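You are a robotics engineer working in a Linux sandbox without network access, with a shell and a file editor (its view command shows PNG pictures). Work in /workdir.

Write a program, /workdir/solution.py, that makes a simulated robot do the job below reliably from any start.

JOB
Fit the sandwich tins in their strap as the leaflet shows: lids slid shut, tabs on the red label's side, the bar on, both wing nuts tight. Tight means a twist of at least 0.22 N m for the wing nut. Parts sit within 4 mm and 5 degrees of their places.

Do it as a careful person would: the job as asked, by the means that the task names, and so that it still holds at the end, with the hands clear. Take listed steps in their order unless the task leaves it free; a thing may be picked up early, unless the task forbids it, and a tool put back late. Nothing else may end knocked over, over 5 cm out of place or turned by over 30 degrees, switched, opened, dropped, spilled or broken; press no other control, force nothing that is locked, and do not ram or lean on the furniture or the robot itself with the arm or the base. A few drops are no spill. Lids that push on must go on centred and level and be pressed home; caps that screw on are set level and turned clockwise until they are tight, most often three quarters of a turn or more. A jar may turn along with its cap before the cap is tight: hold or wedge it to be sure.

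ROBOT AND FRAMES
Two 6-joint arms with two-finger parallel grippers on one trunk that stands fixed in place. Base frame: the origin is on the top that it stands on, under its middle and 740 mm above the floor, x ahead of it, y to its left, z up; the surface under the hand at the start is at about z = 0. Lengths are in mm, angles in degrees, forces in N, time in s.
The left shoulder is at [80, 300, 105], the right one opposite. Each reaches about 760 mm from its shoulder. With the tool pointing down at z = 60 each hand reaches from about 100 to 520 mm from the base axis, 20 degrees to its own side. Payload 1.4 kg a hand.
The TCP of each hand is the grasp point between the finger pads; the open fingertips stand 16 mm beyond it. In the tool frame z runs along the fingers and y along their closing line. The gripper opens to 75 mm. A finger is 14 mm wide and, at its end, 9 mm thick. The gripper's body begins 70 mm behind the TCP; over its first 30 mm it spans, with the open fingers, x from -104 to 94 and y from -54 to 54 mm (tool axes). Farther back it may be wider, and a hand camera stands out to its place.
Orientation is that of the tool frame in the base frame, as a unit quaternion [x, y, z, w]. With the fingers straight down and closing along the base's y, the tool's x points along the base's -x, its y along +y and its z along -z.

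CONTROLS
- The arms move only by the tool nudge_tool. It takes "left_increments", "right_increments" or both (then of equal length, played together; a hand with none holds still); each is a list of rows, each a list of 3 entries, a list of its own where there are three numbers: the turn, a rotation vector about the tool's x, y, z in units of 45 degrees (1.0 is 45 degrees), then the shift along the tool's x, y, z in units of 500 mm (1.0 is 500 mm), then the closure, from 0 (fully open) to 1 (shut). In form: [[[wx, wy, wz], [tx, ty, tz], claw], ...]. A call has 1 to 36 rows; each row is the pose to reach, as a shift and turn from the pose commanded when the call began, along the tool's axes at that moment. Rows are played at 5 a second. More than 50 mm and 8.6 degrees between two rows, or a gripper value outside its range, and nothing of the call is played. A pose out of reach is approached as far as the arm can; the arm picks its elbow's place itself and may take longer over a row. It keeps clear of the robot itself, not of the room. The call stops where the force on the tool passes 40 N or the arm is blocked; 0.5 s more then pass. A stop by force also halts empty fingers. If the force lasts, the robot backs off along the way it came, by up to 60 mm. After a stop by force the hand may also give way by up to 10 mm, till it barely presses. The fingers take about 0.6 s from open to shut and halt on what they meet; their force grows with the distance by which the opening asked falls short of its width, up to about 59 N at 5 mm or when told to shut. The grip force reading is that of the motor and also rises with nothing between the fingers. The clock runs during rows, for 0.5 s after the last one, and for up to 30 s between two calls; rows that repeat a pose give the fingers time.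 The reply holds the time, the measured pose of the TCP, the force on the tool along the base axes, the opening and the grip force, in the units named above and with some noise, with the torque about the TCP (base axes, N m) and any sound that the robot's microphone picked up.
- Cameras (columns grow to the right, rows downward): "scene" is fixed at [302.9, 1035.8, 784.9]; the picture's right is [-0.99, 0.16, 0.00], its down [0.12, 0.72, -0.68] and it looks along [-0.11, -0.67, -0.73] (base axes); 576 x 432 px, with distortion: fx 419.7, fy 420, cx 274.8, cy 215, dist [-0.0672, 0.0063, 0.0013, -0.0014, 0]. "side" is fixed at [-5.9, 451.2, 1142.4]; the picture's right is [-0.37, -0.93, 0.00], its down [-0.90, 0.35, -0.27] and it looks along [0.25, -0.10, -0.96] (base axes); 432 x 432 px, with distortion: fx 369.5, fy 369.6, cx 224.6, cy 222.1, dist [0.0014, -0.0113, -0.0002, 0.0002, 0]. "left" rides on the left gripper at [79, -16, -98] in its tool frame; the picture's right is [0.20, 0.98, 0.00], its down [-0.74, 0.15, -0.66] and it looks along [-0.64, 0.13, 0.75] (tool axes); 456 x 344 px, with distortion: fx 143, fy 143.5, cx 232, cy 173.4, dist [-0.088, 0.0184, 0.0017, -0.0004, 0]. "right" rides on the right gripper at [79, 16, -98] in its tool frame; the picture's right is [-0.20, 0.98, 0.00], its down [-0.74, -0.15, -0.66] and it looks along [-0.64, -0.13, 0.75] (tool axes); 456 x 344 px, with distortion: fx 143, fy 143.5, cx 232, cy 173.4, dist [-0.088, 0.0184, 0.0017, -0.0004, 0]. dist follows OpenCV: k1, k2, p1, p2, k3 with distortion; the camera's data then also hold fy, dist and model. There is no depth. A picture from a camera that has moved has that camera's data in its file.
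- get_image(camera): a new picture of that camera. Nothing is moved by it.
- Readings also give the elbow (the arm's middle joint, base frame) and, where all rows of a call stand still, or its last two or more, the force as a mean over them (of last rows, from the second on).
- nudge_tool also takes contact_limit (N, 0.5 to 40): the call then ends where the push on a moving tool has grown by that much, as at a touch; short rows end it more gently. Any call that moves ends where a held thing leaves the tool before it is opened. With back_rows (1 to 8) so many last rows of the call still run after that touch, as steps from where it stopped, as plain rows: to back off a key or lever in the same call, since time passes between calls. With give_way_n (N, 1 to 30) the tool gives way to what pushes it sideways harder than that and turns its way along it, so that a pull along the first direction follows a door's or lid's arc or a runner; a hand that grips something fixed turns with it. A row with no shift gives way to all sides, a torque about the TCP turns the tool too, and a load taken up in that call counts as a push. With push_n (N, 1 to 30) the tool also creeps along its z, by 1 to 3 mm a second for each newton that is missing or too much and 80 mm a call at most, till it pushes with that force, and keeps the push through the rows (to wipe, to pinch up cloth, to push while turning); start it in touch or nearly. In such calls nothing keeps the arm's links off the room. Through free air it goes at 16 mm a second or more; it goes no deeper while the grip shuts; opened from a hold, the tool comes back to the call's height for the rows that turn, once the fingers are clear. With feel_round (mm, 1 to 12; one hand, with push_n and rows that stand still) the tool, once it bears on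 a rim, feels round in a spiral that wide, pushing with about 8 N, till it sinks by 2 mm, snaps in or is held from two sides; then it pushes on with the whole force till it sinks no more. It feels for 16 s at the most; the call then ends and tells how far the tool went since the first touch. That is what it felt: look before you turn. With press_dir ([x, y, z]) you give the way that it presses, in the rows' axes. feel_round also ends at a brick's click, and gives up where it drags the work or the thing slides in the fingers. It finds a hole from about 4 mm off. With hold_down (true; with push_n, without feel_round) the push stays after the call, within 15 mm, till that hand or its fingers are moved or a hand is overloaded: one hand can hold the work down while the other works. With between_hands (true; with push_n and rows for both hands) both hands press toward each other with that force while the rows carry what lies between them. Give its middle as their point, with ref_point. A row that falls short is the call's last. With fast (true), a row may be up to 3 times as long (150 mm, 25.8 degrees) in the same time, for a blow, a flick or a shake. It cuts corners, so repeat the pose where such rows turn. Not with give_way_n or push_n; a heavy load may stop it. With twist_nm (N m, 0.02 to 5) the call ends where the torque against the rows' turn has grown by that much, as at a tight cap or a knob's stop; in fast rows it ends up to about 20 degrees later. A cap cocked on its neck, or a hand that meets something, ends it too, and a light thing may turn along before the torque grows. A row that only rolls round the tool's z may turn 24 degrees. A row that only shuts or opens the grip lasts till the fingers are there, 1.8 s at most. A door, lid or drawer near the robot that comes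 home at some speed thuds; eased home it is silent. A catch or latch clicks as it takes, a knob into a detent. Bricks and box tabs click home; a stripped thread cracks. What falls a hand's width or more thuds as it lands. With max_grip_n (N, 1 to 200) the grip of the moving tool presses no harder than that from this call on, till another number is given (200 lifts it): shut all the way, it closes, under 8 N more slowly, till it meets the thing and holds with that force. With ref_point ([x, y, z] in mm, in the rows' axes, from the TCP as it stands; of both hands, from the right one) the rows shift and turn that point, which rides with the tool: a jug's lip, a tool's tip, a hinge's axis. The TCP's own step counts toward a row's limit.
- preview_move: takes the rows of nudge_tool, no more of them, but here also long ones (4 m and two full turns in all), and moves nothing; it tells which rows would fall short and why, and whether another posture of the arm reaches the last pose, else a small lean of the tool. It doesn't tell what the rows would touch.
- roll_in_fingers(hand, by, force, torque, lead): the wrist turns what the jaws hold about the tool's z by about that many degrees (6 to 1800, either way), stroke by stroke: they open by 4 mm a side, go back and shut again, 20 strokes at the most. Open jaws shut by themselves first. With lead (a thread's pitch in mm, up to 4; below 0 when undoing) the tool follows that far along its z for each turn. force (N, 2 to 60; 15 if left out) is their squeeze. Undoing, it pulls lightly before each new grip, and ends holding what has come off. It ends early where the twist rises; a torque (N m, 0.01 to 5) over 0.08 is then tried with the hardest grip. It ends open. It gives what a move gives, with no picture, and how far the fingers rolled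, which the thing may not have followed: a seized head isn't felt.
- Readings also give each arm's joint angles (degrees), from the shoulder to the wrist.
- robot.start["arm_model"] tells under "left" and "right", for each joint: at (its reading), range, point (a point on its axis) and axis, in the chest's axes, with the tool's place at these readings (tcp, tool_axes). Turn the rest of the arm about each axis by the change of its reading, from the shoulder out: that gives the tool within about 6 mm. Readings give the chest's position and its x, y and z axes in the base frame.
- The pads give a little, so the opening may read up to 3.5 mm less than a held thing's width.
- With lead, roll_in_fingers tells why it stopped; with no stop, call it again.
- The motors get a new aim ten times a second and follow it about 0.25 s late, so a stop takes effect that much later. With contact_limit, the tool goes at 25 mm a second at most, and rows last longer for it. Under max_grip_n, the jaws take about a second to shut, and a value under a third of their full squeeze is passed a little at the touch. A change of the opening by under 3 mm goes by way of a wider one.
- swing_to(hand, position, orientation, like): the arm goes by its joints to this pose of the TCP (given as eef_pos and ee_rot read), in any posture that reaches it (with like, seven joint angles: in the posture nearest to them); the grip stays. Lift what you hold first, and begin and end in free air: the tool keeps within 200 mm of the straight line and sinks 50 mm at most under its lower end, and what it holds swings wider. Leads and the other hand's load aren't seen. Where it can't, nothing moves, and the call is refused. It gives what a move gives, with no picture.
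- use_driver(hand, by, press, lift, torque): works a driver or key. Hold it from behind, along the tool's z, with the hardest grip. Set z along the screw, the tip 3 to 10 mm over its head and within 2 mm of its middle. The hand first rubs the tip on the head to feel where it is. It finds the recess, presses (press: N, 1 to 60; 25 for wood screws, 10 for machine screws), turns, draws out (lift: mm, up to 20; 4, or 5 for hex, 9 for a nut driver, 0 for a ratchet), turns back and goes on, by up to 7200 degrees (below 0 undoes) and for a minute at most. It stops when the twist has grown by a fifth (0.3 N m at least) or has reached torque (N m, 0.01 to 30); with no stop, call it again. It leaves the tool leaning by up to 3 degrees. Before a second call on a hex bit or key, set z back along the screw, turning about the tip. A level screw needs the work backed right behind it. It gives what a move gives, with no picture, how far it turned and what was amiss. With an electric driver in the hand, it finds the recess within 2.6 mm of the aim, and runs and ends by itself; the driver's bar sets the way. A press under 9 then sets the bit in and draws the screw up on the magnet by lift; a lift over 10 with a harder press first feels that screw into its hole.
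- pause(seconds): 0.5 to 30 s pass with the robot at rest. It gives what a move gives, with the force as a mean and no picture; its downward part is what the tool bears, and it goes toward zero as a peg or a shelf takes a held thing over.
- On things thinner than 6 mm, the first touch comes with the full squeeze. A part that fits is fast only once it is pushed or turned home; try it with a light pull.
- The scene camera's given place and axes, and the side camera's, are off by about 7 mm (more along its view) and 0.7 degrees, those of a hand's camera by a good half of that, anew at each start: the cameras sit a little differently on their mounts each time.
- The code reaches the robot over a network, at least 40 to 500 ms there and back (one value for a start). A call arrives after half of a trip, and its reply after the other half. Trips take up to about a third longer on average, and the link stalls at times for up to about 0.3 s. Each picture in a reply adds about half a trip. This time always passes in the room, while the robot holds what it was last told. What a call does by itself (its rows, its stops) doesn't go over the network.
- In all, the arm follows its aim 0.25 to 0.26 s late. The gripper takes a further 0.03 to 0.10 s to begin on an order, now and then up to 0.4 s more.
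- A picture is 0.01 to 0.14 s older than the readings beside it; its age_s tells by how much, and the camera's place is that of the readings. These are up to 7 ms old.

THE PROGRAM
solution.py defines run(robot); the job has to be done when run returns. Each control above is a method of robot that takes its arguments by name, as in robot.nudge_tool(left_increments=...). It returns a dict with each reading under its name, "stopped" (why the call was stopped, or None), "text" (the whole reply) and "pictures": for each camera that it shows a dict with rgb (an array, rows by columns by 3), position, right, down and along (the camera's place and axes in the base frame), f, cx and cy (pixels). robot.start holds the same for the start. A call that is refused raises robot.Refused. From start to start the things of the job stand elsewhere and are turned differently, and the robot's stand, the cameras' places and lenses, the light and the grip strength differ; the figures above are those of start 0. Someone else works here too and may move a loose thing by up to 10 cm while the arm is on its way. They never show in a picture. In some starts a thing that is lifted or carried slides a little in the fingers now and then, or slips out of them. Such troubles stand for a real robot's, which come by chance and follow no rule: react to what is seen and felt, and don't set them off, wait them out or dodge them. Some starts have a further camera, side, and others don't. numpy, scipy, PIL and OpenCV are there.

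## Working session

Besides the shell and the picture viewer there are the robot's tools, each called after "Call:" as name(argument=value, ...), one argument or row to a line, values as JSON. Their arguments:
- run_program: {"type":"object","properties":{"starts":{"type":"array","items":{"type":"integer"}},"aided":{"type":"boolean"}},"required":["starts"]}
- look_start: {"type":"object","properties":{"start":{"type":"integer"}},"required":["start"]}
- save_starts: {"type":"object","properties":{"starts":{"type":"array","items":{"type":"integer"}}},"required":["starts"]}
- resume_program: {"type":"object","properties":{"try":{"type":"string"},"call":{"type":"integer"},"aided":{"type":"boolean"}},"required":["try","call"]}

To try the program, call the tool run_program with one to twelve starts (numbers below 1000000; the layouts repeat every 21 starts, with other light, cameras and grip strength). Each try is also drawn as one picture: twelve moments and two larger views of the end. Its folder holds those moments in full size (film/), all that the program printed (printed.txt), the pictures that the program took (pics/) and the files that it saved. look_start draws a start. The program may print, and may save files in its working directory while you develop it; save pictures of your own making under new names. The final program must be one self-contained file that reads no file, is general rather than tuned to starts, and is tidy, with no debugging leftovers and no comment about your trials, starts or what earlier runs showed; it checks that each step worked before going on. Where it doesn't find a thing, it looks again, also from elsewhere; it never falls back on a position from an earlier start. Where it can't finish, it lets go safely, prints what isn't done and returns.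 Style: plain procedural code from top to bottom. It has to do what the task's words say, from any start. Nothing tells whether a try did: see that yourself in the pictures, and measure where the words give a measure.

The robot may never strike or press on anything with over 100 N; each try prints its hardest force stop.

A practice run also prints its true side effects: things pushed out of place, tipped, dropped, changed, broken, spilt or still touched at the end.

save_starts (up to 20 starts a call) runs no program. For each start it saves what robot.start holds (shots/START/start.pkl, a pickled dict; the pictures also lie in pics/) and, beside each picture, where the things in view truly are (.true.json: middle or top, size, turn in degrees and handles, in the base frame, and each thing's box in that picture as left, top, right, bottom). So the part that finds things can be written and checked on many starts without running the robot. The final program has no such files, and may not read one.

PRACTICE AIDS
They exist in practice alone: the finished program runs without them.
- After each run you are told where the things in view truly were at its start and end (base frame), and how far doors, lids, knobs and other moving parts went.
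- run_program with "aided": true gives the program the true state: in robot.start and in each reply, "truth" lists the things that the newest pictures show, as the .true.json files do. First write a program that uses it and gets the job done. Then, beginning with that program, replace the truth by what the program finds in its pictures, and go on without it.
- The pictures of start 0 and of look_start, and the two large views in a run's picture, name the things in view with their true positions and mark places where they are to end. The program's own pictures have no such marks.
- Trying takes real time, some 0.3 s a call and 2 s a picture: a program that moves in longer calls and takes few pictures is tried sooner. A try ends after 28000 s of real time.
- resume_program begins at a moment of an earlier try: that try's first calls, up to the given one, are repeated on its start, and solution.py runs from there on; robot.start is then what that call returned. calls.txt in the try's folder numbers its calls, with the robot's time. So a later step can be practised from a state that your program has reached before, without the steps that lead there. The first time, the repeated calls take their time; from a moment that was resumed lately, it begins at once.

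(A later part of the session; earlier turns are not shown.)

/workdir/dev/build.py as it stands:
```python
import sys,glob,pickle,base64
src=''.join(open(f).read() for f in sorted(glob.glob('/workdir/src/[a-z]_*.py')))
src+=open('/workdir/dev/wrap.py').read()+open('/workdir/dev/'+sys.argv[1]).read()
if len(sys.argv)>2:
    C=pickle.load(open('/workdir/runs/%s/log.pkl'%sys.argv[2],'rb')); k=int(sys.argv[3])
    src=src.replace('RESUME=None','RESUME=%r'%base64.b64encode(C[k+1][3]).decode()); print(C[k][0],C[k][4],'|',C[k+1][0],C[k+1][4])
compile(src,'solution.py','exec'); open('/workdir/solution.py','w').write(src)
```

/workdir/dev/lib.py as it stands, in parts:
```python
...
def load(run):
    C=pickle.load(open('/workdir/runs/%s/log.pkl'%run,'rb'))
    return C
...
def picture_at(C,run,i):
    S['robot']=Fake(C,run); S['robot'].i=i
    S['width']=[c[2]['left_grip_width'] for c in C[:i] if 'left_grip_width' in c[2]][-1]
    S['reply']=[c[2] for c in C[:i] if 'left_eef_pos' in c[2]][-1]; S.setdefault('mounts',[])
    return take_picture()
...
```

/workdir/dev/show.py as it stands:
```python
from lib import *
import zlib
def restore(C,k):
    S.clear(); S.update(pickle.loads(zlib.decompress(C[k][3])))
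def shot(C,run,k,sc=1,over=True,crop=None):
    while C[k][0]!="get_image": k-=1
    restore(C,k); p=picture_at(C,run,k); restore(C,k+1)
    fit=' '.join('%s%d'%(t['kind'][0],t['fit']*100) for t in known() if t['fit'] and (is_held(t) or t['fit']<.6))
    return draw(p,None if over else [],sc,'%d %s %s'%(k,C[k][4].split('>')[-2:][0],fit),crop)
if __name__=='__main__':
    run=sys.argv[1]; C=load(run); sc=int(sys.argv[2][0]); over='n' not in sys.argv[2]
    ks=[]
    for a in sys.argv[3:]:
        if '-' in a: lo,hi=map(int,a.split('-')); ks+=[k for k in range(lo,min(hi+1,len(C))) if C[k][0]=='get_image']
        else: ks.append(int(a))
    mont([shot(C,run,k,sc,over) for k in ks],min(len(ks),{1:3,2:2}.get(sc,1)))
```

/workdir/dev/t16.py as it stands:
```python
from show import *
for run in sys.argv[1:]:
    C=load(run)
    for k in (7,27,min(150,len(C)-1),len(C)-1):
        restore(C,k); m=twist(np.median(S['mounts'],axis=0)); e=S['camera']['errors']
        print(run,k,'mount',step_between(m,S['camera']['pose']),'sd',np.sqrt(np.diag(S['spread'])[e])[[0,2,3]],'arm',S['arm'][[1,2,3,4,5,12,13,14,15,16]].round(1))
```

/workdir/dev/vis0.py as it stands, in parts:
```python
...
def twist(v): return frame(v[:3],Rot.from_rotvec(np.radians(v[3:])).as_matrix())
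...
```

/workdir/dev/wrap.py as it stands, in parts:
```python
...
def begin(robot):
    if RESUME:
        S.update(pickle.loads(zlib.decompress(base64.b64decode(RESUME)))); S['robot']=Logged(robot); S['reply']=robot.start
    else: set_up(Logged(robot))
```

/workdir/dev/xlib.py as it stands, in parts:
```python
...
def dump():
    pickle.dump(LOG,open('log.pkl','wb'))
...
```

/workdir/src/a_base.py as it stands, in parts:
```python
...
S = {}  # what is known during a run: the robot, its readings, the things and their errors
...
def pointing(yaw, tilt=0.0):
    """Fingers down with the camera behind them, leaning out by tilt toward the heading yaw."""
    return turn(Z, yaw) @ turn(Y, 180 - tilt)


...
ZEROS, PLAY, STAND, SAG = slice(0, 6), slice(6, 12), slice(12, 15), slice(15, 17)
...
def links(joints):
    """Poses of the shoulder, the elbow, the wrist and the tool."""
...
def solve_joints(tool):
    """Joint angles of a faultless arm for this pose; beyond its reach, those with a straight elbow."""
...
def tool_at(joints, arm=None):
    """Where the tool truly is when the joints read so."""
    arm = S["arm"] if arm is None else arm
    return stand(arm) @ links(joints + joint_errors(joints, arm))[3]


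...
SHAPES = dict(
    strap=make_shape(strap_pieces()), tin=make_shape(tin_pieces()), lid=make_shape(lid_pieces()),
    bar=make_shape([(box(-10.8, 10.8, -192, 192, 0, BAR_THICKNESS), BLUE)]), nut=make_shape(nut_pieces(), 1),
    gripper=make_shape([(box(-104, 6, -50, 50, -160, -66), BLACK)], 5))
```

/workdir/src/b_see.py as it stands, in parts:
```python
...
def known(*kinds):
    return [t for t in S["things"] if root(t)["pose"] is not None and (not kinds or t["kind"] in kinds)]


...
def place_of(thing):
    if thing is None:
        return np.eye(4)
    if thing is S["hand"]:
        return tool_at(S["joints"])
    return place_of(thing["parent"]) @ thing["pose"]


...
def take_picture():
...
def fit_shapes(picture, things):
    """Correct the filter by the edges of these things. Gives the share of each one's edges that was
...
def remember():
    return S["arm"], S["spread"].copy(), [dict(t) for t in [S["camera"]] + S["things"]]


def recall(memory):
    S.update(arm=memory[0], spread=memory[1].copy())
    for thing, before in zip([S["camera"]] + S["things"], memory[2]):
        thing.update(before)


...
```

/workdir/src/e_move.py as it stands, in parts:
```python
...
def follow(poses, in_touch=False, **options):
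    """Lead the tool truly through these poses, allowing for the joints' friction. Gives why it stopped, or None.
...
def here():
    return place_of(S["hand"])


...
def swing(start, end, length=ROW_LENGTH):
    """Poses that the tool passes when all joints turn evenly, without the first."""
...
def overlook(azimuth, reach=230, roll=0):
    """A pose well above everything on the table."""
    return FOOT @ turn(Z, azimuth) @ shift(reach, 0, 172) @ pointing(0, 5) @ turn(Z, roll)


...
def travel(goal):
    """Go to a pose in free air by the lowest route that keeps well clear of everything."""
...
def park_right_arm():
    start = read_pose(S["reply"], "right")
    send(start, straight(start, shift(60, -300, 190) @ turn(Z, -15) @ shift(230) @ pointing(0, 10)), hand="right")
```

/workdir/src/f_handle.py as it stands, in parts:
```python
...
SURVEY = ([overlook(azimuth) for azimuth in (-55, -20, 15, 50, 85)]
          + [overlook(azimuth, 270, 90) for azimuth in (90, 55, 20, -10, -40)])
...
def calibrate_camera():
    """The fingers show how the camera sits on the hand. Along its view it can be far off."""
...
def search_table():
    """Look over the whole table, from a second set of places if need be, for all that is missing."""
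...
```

Call:
run_program(
  starts=[51,26],
)

```text
start 51: the program ran to its end; ended at 113 s after 56 calls; force stops 0; side effects: none; picture: runs/019_start51/film.png
truly, at the start (base frame, mm): tin strap middle [332.0, 288.0, 39.0], turned -92.0 degrees; sandwich tin middle [243.0, 543.0, 24.0], turned -94.0 degrees; sliding lid middle [186.0, 12.0, 13.0], turned -92.0 degrees; sandwich tin middle [272.0, 678.0, 24.0], turned -86.0 degrees; sliding lid middle [206.0, -123.0, 13.0], turned -91.0 degrees; sandwich tin middle [391.0, 545.0, 24.0], turned -75.0 degrees; sliding lid middle [327.0, 25.0, 13.0], turned -89.0 degrees; sandwich tin middle [471.0, 631.0, 24.0], turned -88.0 degrees; sliding lid middle [371.0, -137.0, 13.0], turned -83.0 degrees; locking bar middle [444.0, 267.0, 18.0], turned -90.0 degrees; wing nut middle [202.0, 334.0, 11.0], turned -90.0 degrees; wing nut middle [203.0, 109.0, 11.0], turned -76.0 degrees; bar rest middle [444.0, 267.0, 7.0], turned -90.0 degrees; tin strap leaflet middle [585.0, 262.0, 133.0], turned -91.0 degrees
truly, at the end (base frame, mm): tin strap middle [332.0, 288.0, 39.0], turned -92.0 degrees; sandwich tin middle [243.0, 543.0, 24.0], turned -94.0 degrees; sliding lid middle [186.0, 12.0, 13.0], turned -92.0 degrees; sandwich tin middle [272.0, 678.0, 24.0], turned -86.0 degrees; sliding lid middle [206.0, -123.0, 13.0], turned -91.0 degrees; sandwich tin middle [391.0, 545.0, 24.0], turned -75.0 degrees; sliding lid middle [327.0, 25.0, 13.0], turned -89.0 degrees; sandwich tin middle [471.0, 631.0, 24.0], turned -88.0 degrees; sliding lid middle [371.0, -137.0, 13.0], turned -83.0 degrees; locking bar middle [444.0, 267.0, 18.0], turned -90.0 degrees; wing nut middle [202.0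, 334.0, 11.0], turned -90.0 degrees; wing nut middle [203.0, 109.0, 11.0], turned -76.0 degrees; bar rest middle [444.0, 267.0, 7.0], turned -90.0 degrees; tin strap leaflet middle [585.0, 262.0, 133.0], turned -91.0 degrees

start 26: the program ran to its end; ended at 136 s after 56 calls; force stops 0; side effects: none; picture: runs/019_start26/film.png
truly, at the start (base frame, mm): tin strap middle [306.0, 274.0, 39.0], turned -87.0 degrees; sandwich tin middle [222.0, 545.0, 24.0], turned -92.0 degrees; sliding lid middle [267.0, 2.0, 13.0], turned -102.0 degrees; sandwich tin middle [146.0, 650.0, 24.0], turned -78.0 degrees; sliding lid middle [268.0, -146.0, 13.0], turned -59.0 degrees; sandwich tin middle [384.0, 530.0, 24.0], turned -92.0 degrees; sliding lid middle [413.0, 10.0, 13.0], turned -91.0 degrees; sandwich tin middle [458.0, 665.0, 24.0], turned -85.0 degrees; sliding lid middle [464.0, -119.0, 13.0], turned -99.0 degrees; locking bar middle [432.0, 292.0, 18.0], turned -87.0 degrees; wing nut middle [112.0, 401.0, 11.0], turned -79.0 degrees; wing nut middle [183.0, 148.0, 11.0], turned -43.0 degrees; bar rest middle [432.0, 292.0, 7.0], turned -87.0 degrees; tin strap leaflet middle [601.0, 288.0, 133.0], turned -83.0 degrees
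truly, at the end (base frame, mm): tin strap middle [306.0, 274.0, 39.0], turned -87.0 degrees; sandwich tin middle [222.0, 545.0, 24.0], turned -92.0 degrees; sliding lid middle [267.0, 2.0, 13.0], turned -102.0 degrees; sandwich tin middle [146.0, 650.0, 24.0], turned -78.0 degrees; sliding lid middle [268.0, -146.0, 13.0], turned -59.0 degrees; sandwich tin middle [384.0, 530.0, 24.0], turned -92.0 degrees; sliding lid middle [413.0, 10.0, 13.0], turned -91.0 degrees; sandwich tin middle [458.0, 665.0, 24.0], turned -85.0 degrees; sliding lid middle [464.0, -119.0, 13.0], turned -99.0 degrees; locking bar middle [432.0, 292.0, 18.0], turned -87.0 degrees; wing nut middle [112.0, 401.0, 11.0], turned -79.0 degrees; wing nut middle [183.0, 148.0, 11.0], turned -43.0 degrees; bar rest middle [432.0, 292.0, 7.0], turned -87.0 degrees; tin strap leaflet middle [601.0, 288.0, 133.0], turned -83.0 degrees
```

```bash
cd /workdir/dev; export OMP_NUM_THREADS=1; cat > t20.py <<'E'
from show import *
for run in sys.argv[1:]:
    C=load(run); print(run)
    for k in range(28,len(C)-1):
        if C[k][0]!='get_image': print(k,C[k][0],len(C[k][1].get('left_increments',[])),C[k][2]['clock'],np.array(C[k][2]['left_joint angles'])[[0,1,3,4]]); continue
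        restore(C,k); p=picture_at(C,run,k); mem=remember(); res=[]
        for d in (0,-5,-10):
            recall(mem); a=S['arm'].copy(); a[8]=d; S['arm']=a; S['looked_from']=p['joints']; S['joints']=p['joints']
            th=known('strap','tin','bar')
            for it in range(2):
                S['spread'][PLAY,:]=0;S['spread'][:,PLAY]=0; S['spread'][PLAY,PLAY]=np.diag([1,1,9,1,1,1.])
                sh=fit_shapes(p,th)
            res.append((np.mean([s for s in sh if s is not None] or [0]),S['arm'][PLAY].copy()))
        res.sort(key=lambda r:-r[0]); print('   ',k,round(res[0][0],2),res[0][1].round(1),p['joints'][[1,2,3]])
E
python t20.py 019_start51 019_start26; python t16.py 019_start26 | sed -n 2p
```

```text
019_start51
28 pause 0 69.9 [-40.   39.9  22.3  75.3]
29 nudge_tool 12 73.0 [ 3.8 -2.3 94.2 78.7]
    30 0.83 [ 0.3 -0.1 -0.6  0.  -0.   0.2] [-2.29 94.36 78.68]
    31 0.83 [ 0.2 -0.2  0.2 -0.1 -0.   0.1] [-2.34 94.58 78.78]
    32 0.83 [ 0.2 -0.2  0.2 -0.1 -0.   0.1] [-2.33 94.58 78.79]
33 pause 0 77.2 [ 3.9 -2.3 94.6 78.8]
    34 0.83 [ 0.2 -0.2  0.3 -0.1  0.   0.1] [-2.35 94.6  78.8 ]
35 nudge_tool 2 78.4 [-5.  -2.4 95.3 77.4]
    36 0.8 [ 0.1 -0.2  0.2 -0.   0.   0.1] [-2.35 95.27 77.41]
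37 nudge_tool 25 84.7 [-40.3  39.   24.2  74.5]
38 pause 0 87.3 [-40.3  39.   23.8  74.7]
39 nudge_tool 24 92.8 [ 3.1 -2.9 94.9 78.7]
    40 0.83 [ 0.1 -0.2  0.2 -0.1  0.1  0.2] [-2.87 94.96 78.71]
    41 0.83 [ 0.1 -0.2  0.2 -0.1  0.1  0.2] [-2.87 94.96 78.71]
    42 0.83 [ 0.1 -0.2  0.2 -0.1  0.1  0.1] [-2.87 94.96 78.71]
43 pause 0 97.0 [ 3.1 -2.9 95.  78.7]
    44 0.83 [ 0.1 -0.2  0.2 -0.   0.1  0.2] [-2.89 95.   78.69]
45 nudge_tool 3 98.5 [-4.8 -2.1 95.1 77.3]
    46 0.81 [ 0.2 -0.3  0.3 -0.1  0.   0.1] [-2.08 94.99 77.37]
47 nudge_tool 10 101.5 [-40.1  22.2  52.6  72.8]
48 pause 0 104.2 [-40.1  22.4  52.4  72.8]
49 nudge_tool 10 106.9 [ 2.8 -1.8 94.  78.4]
    50 0.83 [ 0.2 -0.3  0.3 -0.1 -0.1  0.1] [-1.84 93.99 78.45]
    51 0.82 [ 0.2 -0.3  0.4 -0.2 -0.   0.1] [-1.83 93.99 78.45]
    52 0.83 [ 0.2 -0.3  0.4 -0.2 -0.   0.1] [-1.82 93.99 78.46]
53 pause 0 111.1 [ 2.8 -1.9 94.1 78.4]
    54 0.83 [ 0.2 -0.2  0.3 -0.1 -0.   0.1] [-1.83 94.02 78.44]
55 nudge_tool 2 112.3 [-4.6 -2.4 95.  77.4]
    56 0.81 [ 0.3 -0.3  0.3 -0.   0.   0.1] [-2.37 94.98 77.34]
019_start26
28 pause 0 80.9 [-49.7  38.2  25.1  74.5]
29 nudge_tool 15 84.9 [ 4.3 -2.6 96.9 83.8]
    30 0.8 [ 0.3  0.1 -0.1 -0.   0.1  0.3] [-2.51 96.84 83.79]
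    31 0.81 [ 0.4  0.1 -0.1 -0.   0.2  0.3] [-2.51 96.83 83.79]
    32 0.81 [ 0.4  0.1 -0.1 -0.   0.2  0.3] [-2.5  96.83 83.79]
33 pause 0 90.7 [ 4.2 -2.6 96.9 83.8]
    34 0.8 [ 0.4  0.1 -0.  -0.   0.1  0.3] [-2.52 96.87 83.78]
35 nudge_tool 2 92.7 [-4.3 -2.4 96.3 84.3]
    36 0.79 [ 0.2 -0.1  0.1 -0.   0.1  0.2] [-2.35 96.24 84.22]
37 nudge_tool 25 99.7 [-50.   38.6  24.4  75. ]
38 pause 0 102.7 [-50.   38.6  24.4  75. ]
39 nudge_tool 24 108.4 [ 4.1 -2.7 96.6 84.1]
    40 0.8 [ 0.4  0.  -0.  -0.1  0.2  0.3] [-2.59 96.56 84.17]
    41 0.81 [ 0.4  0.   0.  -0.1  0.2  0.3] [-2.59 96.56 84.17]
    42 0.79 [ 0.4  0.1 -0.  -0.   0.2  0.3] [-2.61 96.58 84.17]
43 pause 0 114.3 [ 4.1 -2.6 96.7 84.2]
    44 0.8 [ 0.4  0.   0.  -0.1  0.2  0.3] [-2.6  96.58 84.19]
45 nudge_tool 3 116.5 [-4.  -2.5 96.7 83.8]
    46 0.8 [ 0.5 -0.1  0.   0.   0.1  0.2] [-2.2  96.55 83.75]
47 nudge_tool 13 120.9 [-50.2  22.3  51.7  74.2]
48 pause 0 123.8 [-50.1  22.3  51.7  74.2]
49 nudge_tool 13 127.4 [ 3.4 -2.3 96.1 83.8]
    50 0.79 [ 0.4  0.1 -0.1  0.   0.2  0.4] [-2.16 96.03 83.75]
    51 0.8 [ 0.5  0.1 -0.1  0.   0.2  0.4] [-2.16 96.03 83.76]
    52 0.79 [ 0.5  0.1 -0.1  0.   0.2  0.4] [-2.15 96.03 83.77]
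53 pause 0 133.3 [ 3.4 -2.3 96.1 83.8]
    54 0.8 [ 0.4  0.   0.  -0.   0.2  0.4] [-2.17 96.06 83.78]
55 nudge_tool 2 135.4 [-4.  -2.4 97.  83.8]
    56 0.8 [ 0.3 -0.1  0.1 -0.1  0.1  0.3] [-2.35 96.86 83.82]
019_start26 27 mount [  1.45  -0.13 -12.24  -0.42   0.25  -0.06] sd [0.49 0.23 0.08] arm [ 0.3 -0.8 -1.7  0.3  1.  -1.7  0.3 -0.8 -0.  -0. ]
```

```bash
cd /workdir/dev; export OMP_NUM_THREADS=1; cat > t21.py <<'E'
from show import *
for run,k in (('018_start51',104),('018_start51',106),('018_start51',113),('018_start51',115),('018_start51',124),('019_start51',29),('019_start51',49),('019_start26',29)):
    C=load(run); restore(C,k); o=links(S['aim'])[3]
    J=np.array([S['aim']]+[solve_joints(o@twist(np.r_[np.array(r[1])*500,np.array(r[0])*45])) for r in C[k][1]['left_increments']])
    prev=[c[2]['clock'] for c in C[:k] if 'clock' in c[2]][-1]
    print(run,k,round(C[k][2]['clock']-prev,1),'\n  elbow',J[:,2].round(0),'\n  sh',J[:,1].round(0))
E
python t21.py; sed -n 100,112p ../runs/018_start51/calls.txt | cut -c1-90; sed -n 28,34p ../runs/019_start51/calls.txt | cut -c1-90
```

```text
018_start51 104 5.1 
  elbow [106. 100.  94.  94.  88.  82.  76.  70.  64.  58.  52.  46.  40.  34.  28.  28.  28.  28.  28.] 
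  sh [ 6.  6.  5.  5. 10. 14. 18. 22. 26. 30. 34. 38. 43. 47. 51. 51. 54. 57. 57.]
018_start51 106 6.5 
  elbow [24. 31. 37. 44. 50. 56. 63. 69. 76. 82. 88. 95. 95.] 
  sh [58. 52. 47. 41. 36. 30. 25. 20. 14.  9.  3. -2. -2.]
018_start51 113 3.1 
  elbow [95. 88. 81. 74. 68. 61. 54. 47. 40. 33. 26. 26.] 
  sh [-2.  4. 10. 16. 22. 28. 34. 40. 46. 52. 58. 58.]
018_start51 115 6.2 
  elbow [23. 31. 37. 43. 50. 56. 63. 69. 76. 82. 88. 95. 95.] 
  sh [59. 53. 47. 42. 36. 31. 25. 20. 14.  9.  3. -2. -2.]
018_start51 124 6.4 
  elbow [28. 35. 41. 47. 53. 59. 65. 71. 77. 83. 89. 95. 95.] 
  sh [57. 51. 46. 40. 35. 30. 24. 19. 14.  8.  3. -2. -2.]
019_start51 29 3.1 
  elbow [22. 28. 34. 40. 46. 53. 59. 65. 71. 77. 83. 89. 95.] 
  sh [40. 36. 33. 29. 26. 22. 19. 15. 12.  8.  5.  1. -2.]
019_start51 49 2.7 
  elbow [52. 57. 61. 65. 70. 74. 78. 82. 87. 91. 95.] 
  sh [22. 20. 17. 15. 12. 10.  7.  5.  2.  0. -2.]
019_start26 29 4.0 
  elbow [25. 30. 35. 40. 44. 49. 54. 59. 63. 68. 73. 78. 82. 87. 92. 97.] 
  sh [38. 35. 33. 30. 27. 24. 22. 19. 16. 14. 11.  8.  6.  3.  0. -3.]
100 162.9 s nudge_tool
101 164.4 s nudge_tool
102 164.5 s get_image
103 166.6 s nudge_tool
104 171.7 s nudge_tool
105 171.8 s get_image
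106 178.2 s nudge_tool
107 178.3 s get_image
108 180.2 s nudge_tool
109 180.3 s get_image
110 181.6 s nudge_tool
111 181.8 s get_image
112 183.4 s nudge_tool
28 69.9 s pause
29 73.0 s nudge_tool
30 73.1 s get_image
31 73.3 s get_image
32 73.5 s get_image
33 77.2 s pause
34 77.3 s get_image
```

```bash
cd /workdir; cat > dev/y7.py <<'E'
def run(robot):
    global ROW_TURN
    begin(robot)
    try:
        park_right_arm(); travel(SURVEY[0]); calibrate_camera(); search_table()
        tin=max(known('tin'),key=from_shoulder); az=-solve_joints(place_of(tin)@pointing(0))[0]
        far=tool_at(np.array([-az,50,28,74,81,-37.8]))
        travel(overlook(17))
        for rt in (7,4,7):
            ROW_TURN=rt
            for goal in (far,overlook(17)):
                follow(swing(here(),goal)+[goal])
                for i in range(4): take_picture()
                S['robot'].pause(seconds=1); take_picture()
            if rt==4: far=tool_at(np.array([-az,52,24,74,81,-37.8]))
    finally: dump()
E
python dev/build.py y7.py; sed -i 's/for d in (0,-5,-10):/for d in (0,-5,-10,5,10):/' dev/t20.py
```

```text
(no output)
```

Call:
run_program(
  starts=[51],
)

```text
start 51: the program ran to its end; ended at 103 s after 69 calls; force stops 1, the hardest at 40 N; side effects: none; picture: runs/020_start51/film.png
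truly, at the start (base frame, mm): tin strap middle [332.0, 288.0, 39.0], turned -92.0 degrees; sandwich tin middle [243.0, 543.0, 24.0], turned -94.0 degrees; sliding lid middle [186.0, 12.0, 13.0], turned -92.0 degrees; sandwich tin middle [272.0, 678.0, 24.0], turned -86.0 degrees; sliding lid middle [206.0, -123.0, 13.0], turned -91.0 degrees; sandwich tin middle [391.0, 545.0, 24.0], turned -75.0 degrees; sliding lid middle [327.0, 25.0, 13.0], turned -89.0 degrees; sandwich tin middle [471.0, 631.0, 24.0], turned -88.0 degrees; sliding lid middle [371.0, -137.0, 13.0], turned -83.0 degrees; locking bar middle [444.0, 267.0, 18.0], turned -90.0 degrees; wing nut middle [202.0, 334.0, 11.0], turned -90.0 degrees; wing nut middle [203.0, 109.0, 11.0], turned -76.0 degrees; bar rest middle [444.0, 267.0, 7.0], turned -90.0 degrees; tin strap leaflet middle [585.0, 262.0, 133.0], turned -91.0 degrees
truly, at the end (base frame, mm): tin strap middle [332.0, 288.0, 39.0], turned -92.0 degrees; sandwich tin middle [243.0, 543.0, 24.0], turned -94.0 degrees; sliding lid middle [186.0, 12.0, 13.0], turned -92.0 degrees; sandwich tin middle [272.0, 678.0, 24.0], turned -86.0 degrees; sliding lid middle [206.0, -123.0, 13.0], turned -91.0 degrees; sandwich tin middle [391.0, 545.0, 24.0], turned -75.0 degrees; sliding lid middle [327.0, 25.0, 13.0], turned -89.0 degrees; sandwich tin middle [471.0, 631.0, 24.0], turned -88.0 degrees; sliding lid middle [371.0, -137.0, 13.0], turned -83.0 degrees; locking bar middle [444.0, 267.0, 18.0], turned -90.0 degrees; wing nut middle [202.0, 334.0, 11.0], turned -90.0 degrees; wing nut middle [203.0, 109.0, 11.0], turned -76.0 degrees; bar rest middle [444.0, 267.0, 7.0], turned -90.0 degrees; tin strap leaflet middle [585.0, 262.0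, 133.0], turned -91.0 degrees
```

```bash
cd /workdir/dev; export OMP_NUM_THREADS=1; python t20.py 020_start51
```

```text
020_start51
28 nudge_tool 11 69.9 [-36.6  50.8  25.8  74.1]
    29 0.82 [ 0.3 -0.6  9.2 -1.1  0.7  0.1] [50.46 26.57 73.7 ]
    30 0.83 [ 0.3 -0.5  9.3 -0.8  0.6  0. ] [50.73 26.76 73.69]
    31 0.83 [ 0.2 -0.7  8.9 -0.8  0.6 -0.2] [50.9  26.32 74.44]
    32 0.38 [ 0.5 -1.6  9.5  1.9  2.5 -1.7] [50.91 26.3  74.48]
33 pause 0 72.3 [-36.7  51.7  24.4  74.1]
    34 0.62 [-0.6 -0.8  2.7  0.8 -1.6 -0.8] [51.34 25.29 73.64]
35 nudge_tool 11 75.3 [-17.3  -1.7  93.7  79.5]
    36 0.81 [ 0.2 -0.  -6.6  0.1 -0.   0.1] [-1.72 93.78 79.49]
    37 0.8 [ 0.2 -0.2 -5.4  0.  -0.1  0.1] [-1.74 93.78 79.47]
    38 0.8 [ 0.1 -0.2 -4.2  0.  -0.1  0. ] [-1.72 93.76 79.46]
    39 0.81 [ 0.2 -0.2 -2.8 -0.  -0.1  0.1] [-1.74 93.8  79.45]
40 pause 0 77.8 [-17.2  -1.7  94.2  79.3]
    41 0.81 [ 0.  -0.2  0.2 -0.  -0.1 -0. ] [-1.71 94.13 79.3 ]
42 nudge_tool 18 82.4 [-36.8  49.5  30.3  72.9]
    43 0.48 [ 0.6  1.  -0.6 -0.7 -0.8  1.2] [49.19 30.84 72.66]
    44 0.8 [ 0.5 -0.3  1.9 -0.1  0.9  0. ] [49.18 30.63 72.65]
    45 0.81 [ 0.5 -0.3  1.9 -0.2  0.8  0. ] [49.25 30.48 72.73]
    46 0.81 [ 0.5 -0.3  1.9 -0.2  0.8  0. ] [49.25 30.49 72.72]
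47 pause 0 84.8 [-36.8  49.4  30.2  72.9]
    48 0.82 [ 0.5 -0.4  2.  -0.2  0.8 -0. ] [49.24 30.46 72.72]
49 nudge_tool 18 89.3 [-16.8  -3.   95.3  77.2]
    50 0.8 [-0.1 -0.2  0.3 -0.1 -0.1 -0.1] [-2.97 95.28 77.26]
    51 0.81 [-0.1 -0.2  0.3 -0.1 -0.1 -0.1] [-2.97 95.29 77.26]
    52 0.81 [-0.1 -0.2  0.3 -0.1 -0.1 -0.1] [-2.97 95.29 77.26]
    53 0.81 [-0.1 -0.3  0.3 -0.1 -0.1 -0.1] [-2.97 95.29 77.26]
54 pause 0 91.7 [-16.8  -3.   95.3  77.2]
    55 0.8 [-0.1 -0.3  0.3 -0.1 -0.1 -0.1] [-2.97 95.29 77.26]
56 nudge_tool 12 95.0 [-36.8  54.3  17.8  75.6]
    57 0.82 [ 0.3 -0.9 11.5 -1.1  0.9 -0. ] [53.86 18.82 74.46]
    58 0.8 [ 0.3 -0.9 12.7 -1.3  0.7 -0. ] [53.85 18.66 73.54]
    59 0.76 [ 0.5 -0.8 13.  -0.9  1.4  0.2] [53.79 19.54 72.18]
    60 0.79 [ 0.2 -1.3 12.6 -1.7  0.6 -0. ] [53.84 20.3  72.24]
61 pause 0 96.9 [-36.9  54.   24.6  72.2]
    62 0.78 [ 0.5 -1.1  4.7 -0.9  1.   0.2] [53.88 25.42 72.28]
63 nudge_tool 11 99.9 [-17.4   0.2  94.7  78.5]
    64 0.79 [ 0.1 -0.3 -7.8 -0.  -0.   0.1] [ 0.2  94.72 78.4 ]
    65 0.8 [ 0.1 -0.1 -6.6  0.1 -0.   0.1] [ 0.22 94.7  78.38]
    66 0.8 [ 0.  -0.2 -5.4 -0.  -0.1 -0. ] [ 0.21 94.73 78.37]
    67 0.79 [ 0.1 -0.1 -4.3  0.  -0.1  0. ] [ 0.19 94.71 78.37]
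68 pause 0 102.4 [-17.4   0.2  95.   78.3]
    69 0.8 [ 0.1 -0.2  0.2 -0.1 -0.1  0. ] [ 0.17 95.02 78.32]
```

```bash
cd /workdir/dev; export OMP_NUM_THREADS=1; cat > t22.py <<'E'
from show import *
for run in sys.argv[1:]:
    C=load(run); print(run)
    for k in range(28,len(C)-1):
        if C[k][0]!='get_image' or not C[k][4].endswith('locate>look'): continue
        restore(C,k); p=picture_at(C,run,k); mem=remember(); res=[]
        if p['joints'][2]>60: continue
        for d in (0,-4,4):
            recall(mem); a=S['arm'].copy(); a[8]=d; S['arm']=a; S['looked_from']=p['joints']; S['joints']=p['joints']
            th=known(*SHAPES)
            for it in range(2):
                S['spread'][PLAY,:]=0;S['spread'][:,PLAY]=0; S['spread'][PLAY,PLAY]=np.diag([1,1,9,1,1,1.])
                sh=fit_shapes(p,th)
            res.append((np.mean([s for s in sh if s is not None] or [0]),S['arm'][PLAY].copy()))
        res.sort(key=lambda r:-r[0]); print('   ',k,round(res[0][0],2),res[0][1].round(1),p['joints'][[1,2,3]].round(),C[k][4][-30:])
E
python t22.py 018_start26 018_start49 018_start21
```

```text
018_start26
    77 0.78 [ 0.1  0.3 -0.5  0.   0.   0.1] [43. 56. 84.] g>fetch>pick>grasp>locate>look
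    109 0.82 [-0.5 -0.1  0.4 -0.2 -0.4  0.7] [57. 31. 70.] g>fetch>pick>grasp>locate>look
    124 0.82 [-0.4  0.1  0.1  0.  -0.5  0.1] [58. 30. 71.] g>fetch>pick>grasp>locate>look
    127 0.83 [-0.2  0.2  0.1  0.1 -0.2  0.3] [45. 57. 48.] g>fetch>pick>grasp>locate>look
018_start49
    84 0.78 [-0.1 -0.1  0.  -0.  -0.1 -0.1] [52. 37. 85.] g>fetch>pick>grasp>locate>look
    117 0.83 [-0.2  0.5 -0.9  0.4 -0.2 -0.2] [53. 39. 81.] g>fetch>pick>grasp>locate>look
    197 0.79 [ 0.2 -0.2  0.1 -0.2  0.2  0.1] [46. 57. 78.] g>fetch>pick>grasp>locate>look
    280 0.79 [ 0.1 -0.5  0.7 -0.1 -0.3 -0. ] [58. 32. 81.] g>fetch>pick>grasp>locate>look
    295 0.8 [ 0.1 -0.4  0.7 -0.1 -0.3 -0. ] [61. 27. 84.] g>fetch>pick>grasp>locate>look
    298 0.8 [ 0.1 -0.2  0.2  0.1 -0.1 -0.1] [63. 25. 85.] g>fetch>pick>grasp>locate>look
    311 0.78 [-0.2 -0.5  1.1 -0.2 -0.4 -0.2] [64. 20. 84.] g>fetch>pick>grasp>locate>look
    314 0.77 [-0.   0.1 -0.2  0.2 -0.   0.1] [60. 30. 79.] g>fetch>pick>grasp>locate>look
    329 0.8 [ 0.1  0.1 -0.2  0.3 -0.1  0.1] [60. 28. 79.] g>fetch>pick>grasp>locate>look
    332 0.79 [-0.2  0.   0.   0.2 -0.1  0.1] [63. 24. 85.] g>fetch>pick>grasp>locate>look
    347 0.79 [-0.1 -0.1  0.   0.1 -0.1  0.2] [61. 27. 83.] g>fetch>pick>grasp>locate>look
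    350 0.79 [-0.1  0.1 -0.1  0.2 -0.1  0.2] [52. 46. 69.] g>fetch>pick>grasp>locate>look
018_start21
    62 0.84 [ 0.1  0.1 -0.2  0.1  0.1  0.2] [40. 59. 83.] g>fetch>pick>grasp>locate>look
    86 0.81 [-0.1  0.1 -0.3  0.1 -0.   0.1] [41. 57. 84.] g>fetch>pick>grasp>locate>look
    112 0.81 [-0.2  0.   0.2  0.  -0.1  0.6] [50. 45. 63.] g>fetch>pick>grasp>locate>look
    176 0.82 [ 0.1 -0.4  0.8 -0.3 -0.1  0. ] [53. 43. 79.] g>fetch>pick>grasp>locate>look
    234 0.82 [ 0.1 -0.3  0.7 -0.2 -0.2  0.1] [58. 35. 82.] g>fetch>pick>grasp>locate>look
    276 0.81 [ 0.2 -0.4  1.   0.1 -0.   0.4] [66. 26. 65.] g>fetch>pick>grasp>locate>look
    298 0.84 [ 0.  -0.  -0.3  0.1  0.1  0.1] [53. 45. 84.] g>fetch>pick>grasp>locate>look
```

```bash
cd /workdir/runs; grep -c . 01[4-8]*/log.txt | head -40 | tr '\n' ' '; echo; grep -n -E "LOST|leaves|slid|thud|left the" 01[4-8]*/log.txt | cut -c1-190; tail -12 018_start21/log.txt | cut -c1-200; cd ../dev; python show.py 018_start21 1n 308-327
```

```text
014_start0/log.txt:147 014_start1/log.txt:70 014_start11/log.txt:39 014_start13/log.txt:237 014_start15/log.txt:253 014_start3/log.txt:97 014_start5/log.txt:46 014_start8/log.txt:80 015_start21/log.txt:32 015_start22/log.txt:144 015_start26/log.txt:86 015_start29/log.txt:186 015_start32/log.txt:242 015_start34/log.txt:242 016_start3/log.txt:0 017_start21/log.txt:48 017_start22/log.txt:344 017_start26/log.txt:67 017_start44/log.txt:235 017_start46/log.txt:218 017_start48/log.txt:262 017_start49/log.txt:187 017_start51/log.txt:101 018_start21/log.txt:85 018_start26/log.txt:71 018_start49/log.txt:252 018_start51/log.txt:47 
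014_start0/log.txt:31:#167   ! slide_lid>ease stopped in row
014_start0/log.txt:41:#204   ! slide_lid>ease stopped in row
014_start0/log.txt:45:#212   ! slide_lid>ease stopped in row
014_start0/log.txt:51:#241   ! slide_lid>ease stopped in row
014_start0/log.txt:55:#249   ! slide_lid>ease stopped in row
014_start0/log.txt:65:#293   ! slide_lid>ease stopped in row
014_start1/log.txt:47:#239   ! slide_lid>ease stopped in row
014_start1/log.txt:48:#241   ! slide_lid>ease stopped in row
014_start1/log.txt:50:#243   ! slide_lid>ease stopped in row
014_start1/log.txt:53:#258   ! slide_lid>ease stopped in row
014_start1/log.txt:54:#260   ! slide_lid>ease stopped in row
014_start1/log.txt:56:#262   ! slide_lid>ease stopped in row
014_start1/log.txt:59:#277   ! slide_lid>ease stopped in row
014_start1/log.txt:61:#281   ! slide_lid>ease stopped in row
014_start1/log.txt:64:#296   ! slide_lid>ease stopped in row
014_start1/log.txt:65:#298   ! slide_lid>ease stopped in row
014_start1/log.txt:67:#300   ! slide_lid>ease stopped in row
014_start11/log.txt:37:#221   ! slide_lid>ease stopped in row
014_start13/log.txt:42:#242   ! slide_lid>ease stopped in row
014_start13/log.txt:52:#276   ! slide_lid>ease stopped in row
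014_start13/log.txt:56:#284   ! slide_lid>ease stopped in row
014_start13/log.txt:65:#321   ! slide_lid>ease stopped in row
014_start13/log.txt:95:#426   ! leave_on_stud>set_opening heard: thud
014_start15/log.txt:49:#295   ! slide_lid>ease stopped in row
014_start15/log.txt:64:#347   ! slide_lid>ease stopped in row
014_start15/log.txt:73:#379   ! slide_lid>ease stopped in row
014_start15/log.txt:77:#387   ! slide_lid>ease stopped in row
014_start15/log.txt:88:#428   ! slide_lid>ease stopped in row
014_start15/log.txt:90:#432   ! slide_lid>ease stopped in row
014_start15/log.txt:93:#447   ! slide_lid>ease stopped in row
014_start3/log.txt:27:#153   ! slide_lid>ease stopped in row
014_start3/log.txt:36:#185   ! slide_lid>ease stopped in row
014_start3/log.txt:45:#217   ! slide_lid>ease stopped in row
014_start3/log.txt:59:#269   ! slide_lid>ease stopped in row
014_start3/log.txt:61:#271   ! slide_lid>ease stopped in row
014_start3/log.txt:63:#273   ! slide_lid>ease stopped in row
014_start3/log.txt:69:#291   ! slide_lid>ease stopped in row
014_start3/log.txt:71:#293   ! slide_lid>ease stopped in row
014_start3/log.txt:73:#295   ! slide_lid>ease stopped in row
014_start3/log.txt:76:#305   ! slide_lid>ease stopped in row
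014_start3/log.txt:80:#313   ! slide_lid>ease stopped in row
014_start3/log.txt:82:#315   ! slide_lid>ease stopped in row
014_start3/log.txt:84:#317   ! slide_lid>ease stopped in row
014_start3/log.txt:90:#335   ! slide_lid>ease stopped in row
014_start3/log.txt:92:#337   ! slide_lid>ease stopped in row
014_start3/log.txt:94:#339   ! slide_lid>ease stopped in row
014_start5/log.txt:28:#156   ! slide_lid>ease stopped in row
014_start5/log.txt:30:#160   ! slide_lid>ease stopped in row
014_start5/log.txt:34:#180   ! slide_lid>ease stopped in row
014_start5/log.txt:37:#197   ! slide_lid>ease stopped in row
014_start5/log.txt:39:#201   ! slide_lid>ease stopped in row
014_start8/log.txt:29:#162   ! slide_lid>ease stopped in row
014_start8/log.txt:33:#170   ! slide_lid>ease stopped in row
014_start8/log.txt:41:#201   ! slide_lid>ease stopped in row
014_start8/log.txt:54:#245   ! slide_lid>ease stopped in row
014_start8/log.txt:62:#278   ! slide_lid>ease stopped in row
014_start8/log.txt:65:#294   ! slide_lid>ease stopped in row
014_start8/log.txt:67:#296   ! slide_lid>ease stopped in row
014_start8/log.txt:70:#308   ! slide_lid>ease stopped in row
014_start8/log.txt:71:#310   ! slide_lid>ease stopped in row
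014_start8/log.txt:73:#312   ! slide_lid>ease stopped in row
014_start8/log.txt:77:#328   ! slide_lid>ease stopped in row
015_start21/log.txt:4:#40   ! bring>travel stopped in row 7 (left hand): the held thing left the tool; the commanded pose is now the measured one
015_start21/log.txt:5:#42 LOST tin 0.1
015_start22/log.txt:67:#272   ! slide>press stopped in row
015_start22/log.txt:69:#274   ! slide>press stopped in row
015_start26/log.txt:57:#240   ! slide>press stopped in row
015_start29/log.txt:71:#311   ! slide>press stopped in row
015_start29/log.txt:73:#313   ! slide>press stopped in row
015_start29/log.txt:75:#315   ! slide>press stopped in row
015_start32/log.txt:85:#393   ! slide>press stopped in row
015_start32/log.txt:87:#395   ! slide>press stopped in row
015_start32/log.txt:89:#397   ! slide>press stopped in row
017_start21/log.txt:5:#42   ! bring>travel stopped in row 7 (left hand): the held thing left the tool; the commanded pose is now the measured one
017_start21/log.txt:6:#44 LOST tin 0.0
017_start22/log.txt:68:#291   ! slide>press stopped in row
017_start22/log.txt:72:#297   ! slide>press stopped in row
017_start22/log.txt:74:#299   ! slide>press stopped in row
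017_start22/log.txt:76:#301   ! slide>press stopped in row
017_start22/log.txt:83:#325 LOST bar 0.0
017_start44/log.txt:75:#313   ! slide>press stopped in row
017_start44/log.txt:77:#315   ! slide>press stopped in row
017_start44/log.txt:79:#317   ! slide>press stopped in row
017_start46/log.txt:23:#122   ! bring>travel stopped in row 1 (left hand): the held thing left the tool; the commanded pose is now the measured one
017_start46/log.txt:24:#124 LOST tin 0.0
017_start46/log.txt:79:#337   ! slide>press stopped in row
017_start46/log.txt:81:#339   ! slide>press stopped in row
017_start46/log.txt:83:#341   ! slide>press stopped in row
017_start46/log.txt:85:#343   ! slide>press stopped in row
017_start46/log.txt:92:#361   ! slide>press stopped in row
017_start48/log.txt:15:#93   ! bring>travel stopped in row 1 (left hand): the held thing left the tool; the commanded pose is now the measured one
017_start48/log.txt:16:#95 LOST tin 0.8
017_start48/log.txt:62:#264   ! slide>press stopped in row
017_start48/log.txt:99:#366   ! pick>move stopped in row 3 (left hand): the held thing left the tool; the commanded pose is now the measured one
017_start48/log.txt:100:#367 LOST lid 0.1
017_start48/log.txt:108:#384   ! pick>move stopped in row 3 (left hand): the held thing left the tool; the commanded pose is now the measured one
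017_start48/log.txt:109:#385 LOST lid 0.0
017_start48/log.txt:117:#405   ! close_on>set_opening stopped in row 4 (left hand): the held thing left the tool; the commanded pose is now the measured one
017_start48/log.txt:125:#420   ! pick>move stopped in row 3 (left hand): the held thing left the tool; the commanded pose is now the measured one
017_start48/log.txt:126:#421 LOST lid 0.0
017_start48/log.txt:133:#438   ! pick>move stopped in row 3 (left hand): the held thing left the tool; the commanded pose is now the measured one
017_start48/log.txt:134:#439 LOST lid 0.0
017_start49/log.txt:16:#96   ! pick>move stopped in row 3 (left hand): the held thing left the tool; the commanded pose is now the measured one
017_start49/log.txt:17:#97 LOST tin 9.2
017_start49/log.txt:99:#374   ! slide>press stopped in row
017_start51/log.txt:19:#95   ! bring>travel stopped in row 7 (left hand): the held thing left the tool; the commanded pose is now the measured one
017_start51/log.txt:20:#97 LOST tin 0.1
018_start21/log.txt:43:#205   ! slide>press stopped in row
018_start21/log.txt:46:#209   ! slide>press stopped in row
018_start21/log.txt:50:#221   ! slide>press stopped in row
018_start21/log.txt:52:#223   ! slide>press stopped in row
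018_start21/log.txt:82:#315   ! bring>travel stopped in row 13 (left hand): the held thing left the tool; the commanded pose is now the measured one
018_start21/log.txt:83:#317 LOST lid 0.0
018_start49/log.txt:96:#375   ! slide>press stopped in row
018_start49/log.txt:98:#377   ! slide>press stopped in row
018_start49/log.txt:100:#379   ! slide>press stopped in row
018_start49/log.txt:104:#391   ! slide>press stopped in row
018_start49/log.txt:107:#395   ! slide>press stopped in row
018_start49/log.txt:109:#397   ! slide>press stopped in row
018_start49/log.txt:111:#399   ! slide>press stopped in row
018_start49/log.txt:113:#401   ! slide>press stopped in row
#288 held 60.2 [ 0.2 -0.2 -0.  -0.3 -0.1  0.1] 0.84
#292   ! set_down>press stopped in row
#295 plan lid 442 [(0, 61, 0, False)]
#304   ! grasp>ease stopped in row
#306   ! grasp>ease stopped in row
#308   ! grasp>ease stopped in row
#311 grip lid [ 0.5 -0.4 -2.1  0.2 -0.1 -0. ] 0.84 [2.8, -3.0, 5.2]
#314 held 60.1 [ 0.1 -0.1  0.1  0.   0.1 -0.1] 0.82
#315   ! bring>travel stopped in row 13 (left hand): the held thing left the tool; the commanded pose is now the measured one
#317 LOST lid 0.0
#320 REFIND lid None
#326 REFIND lid None
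```

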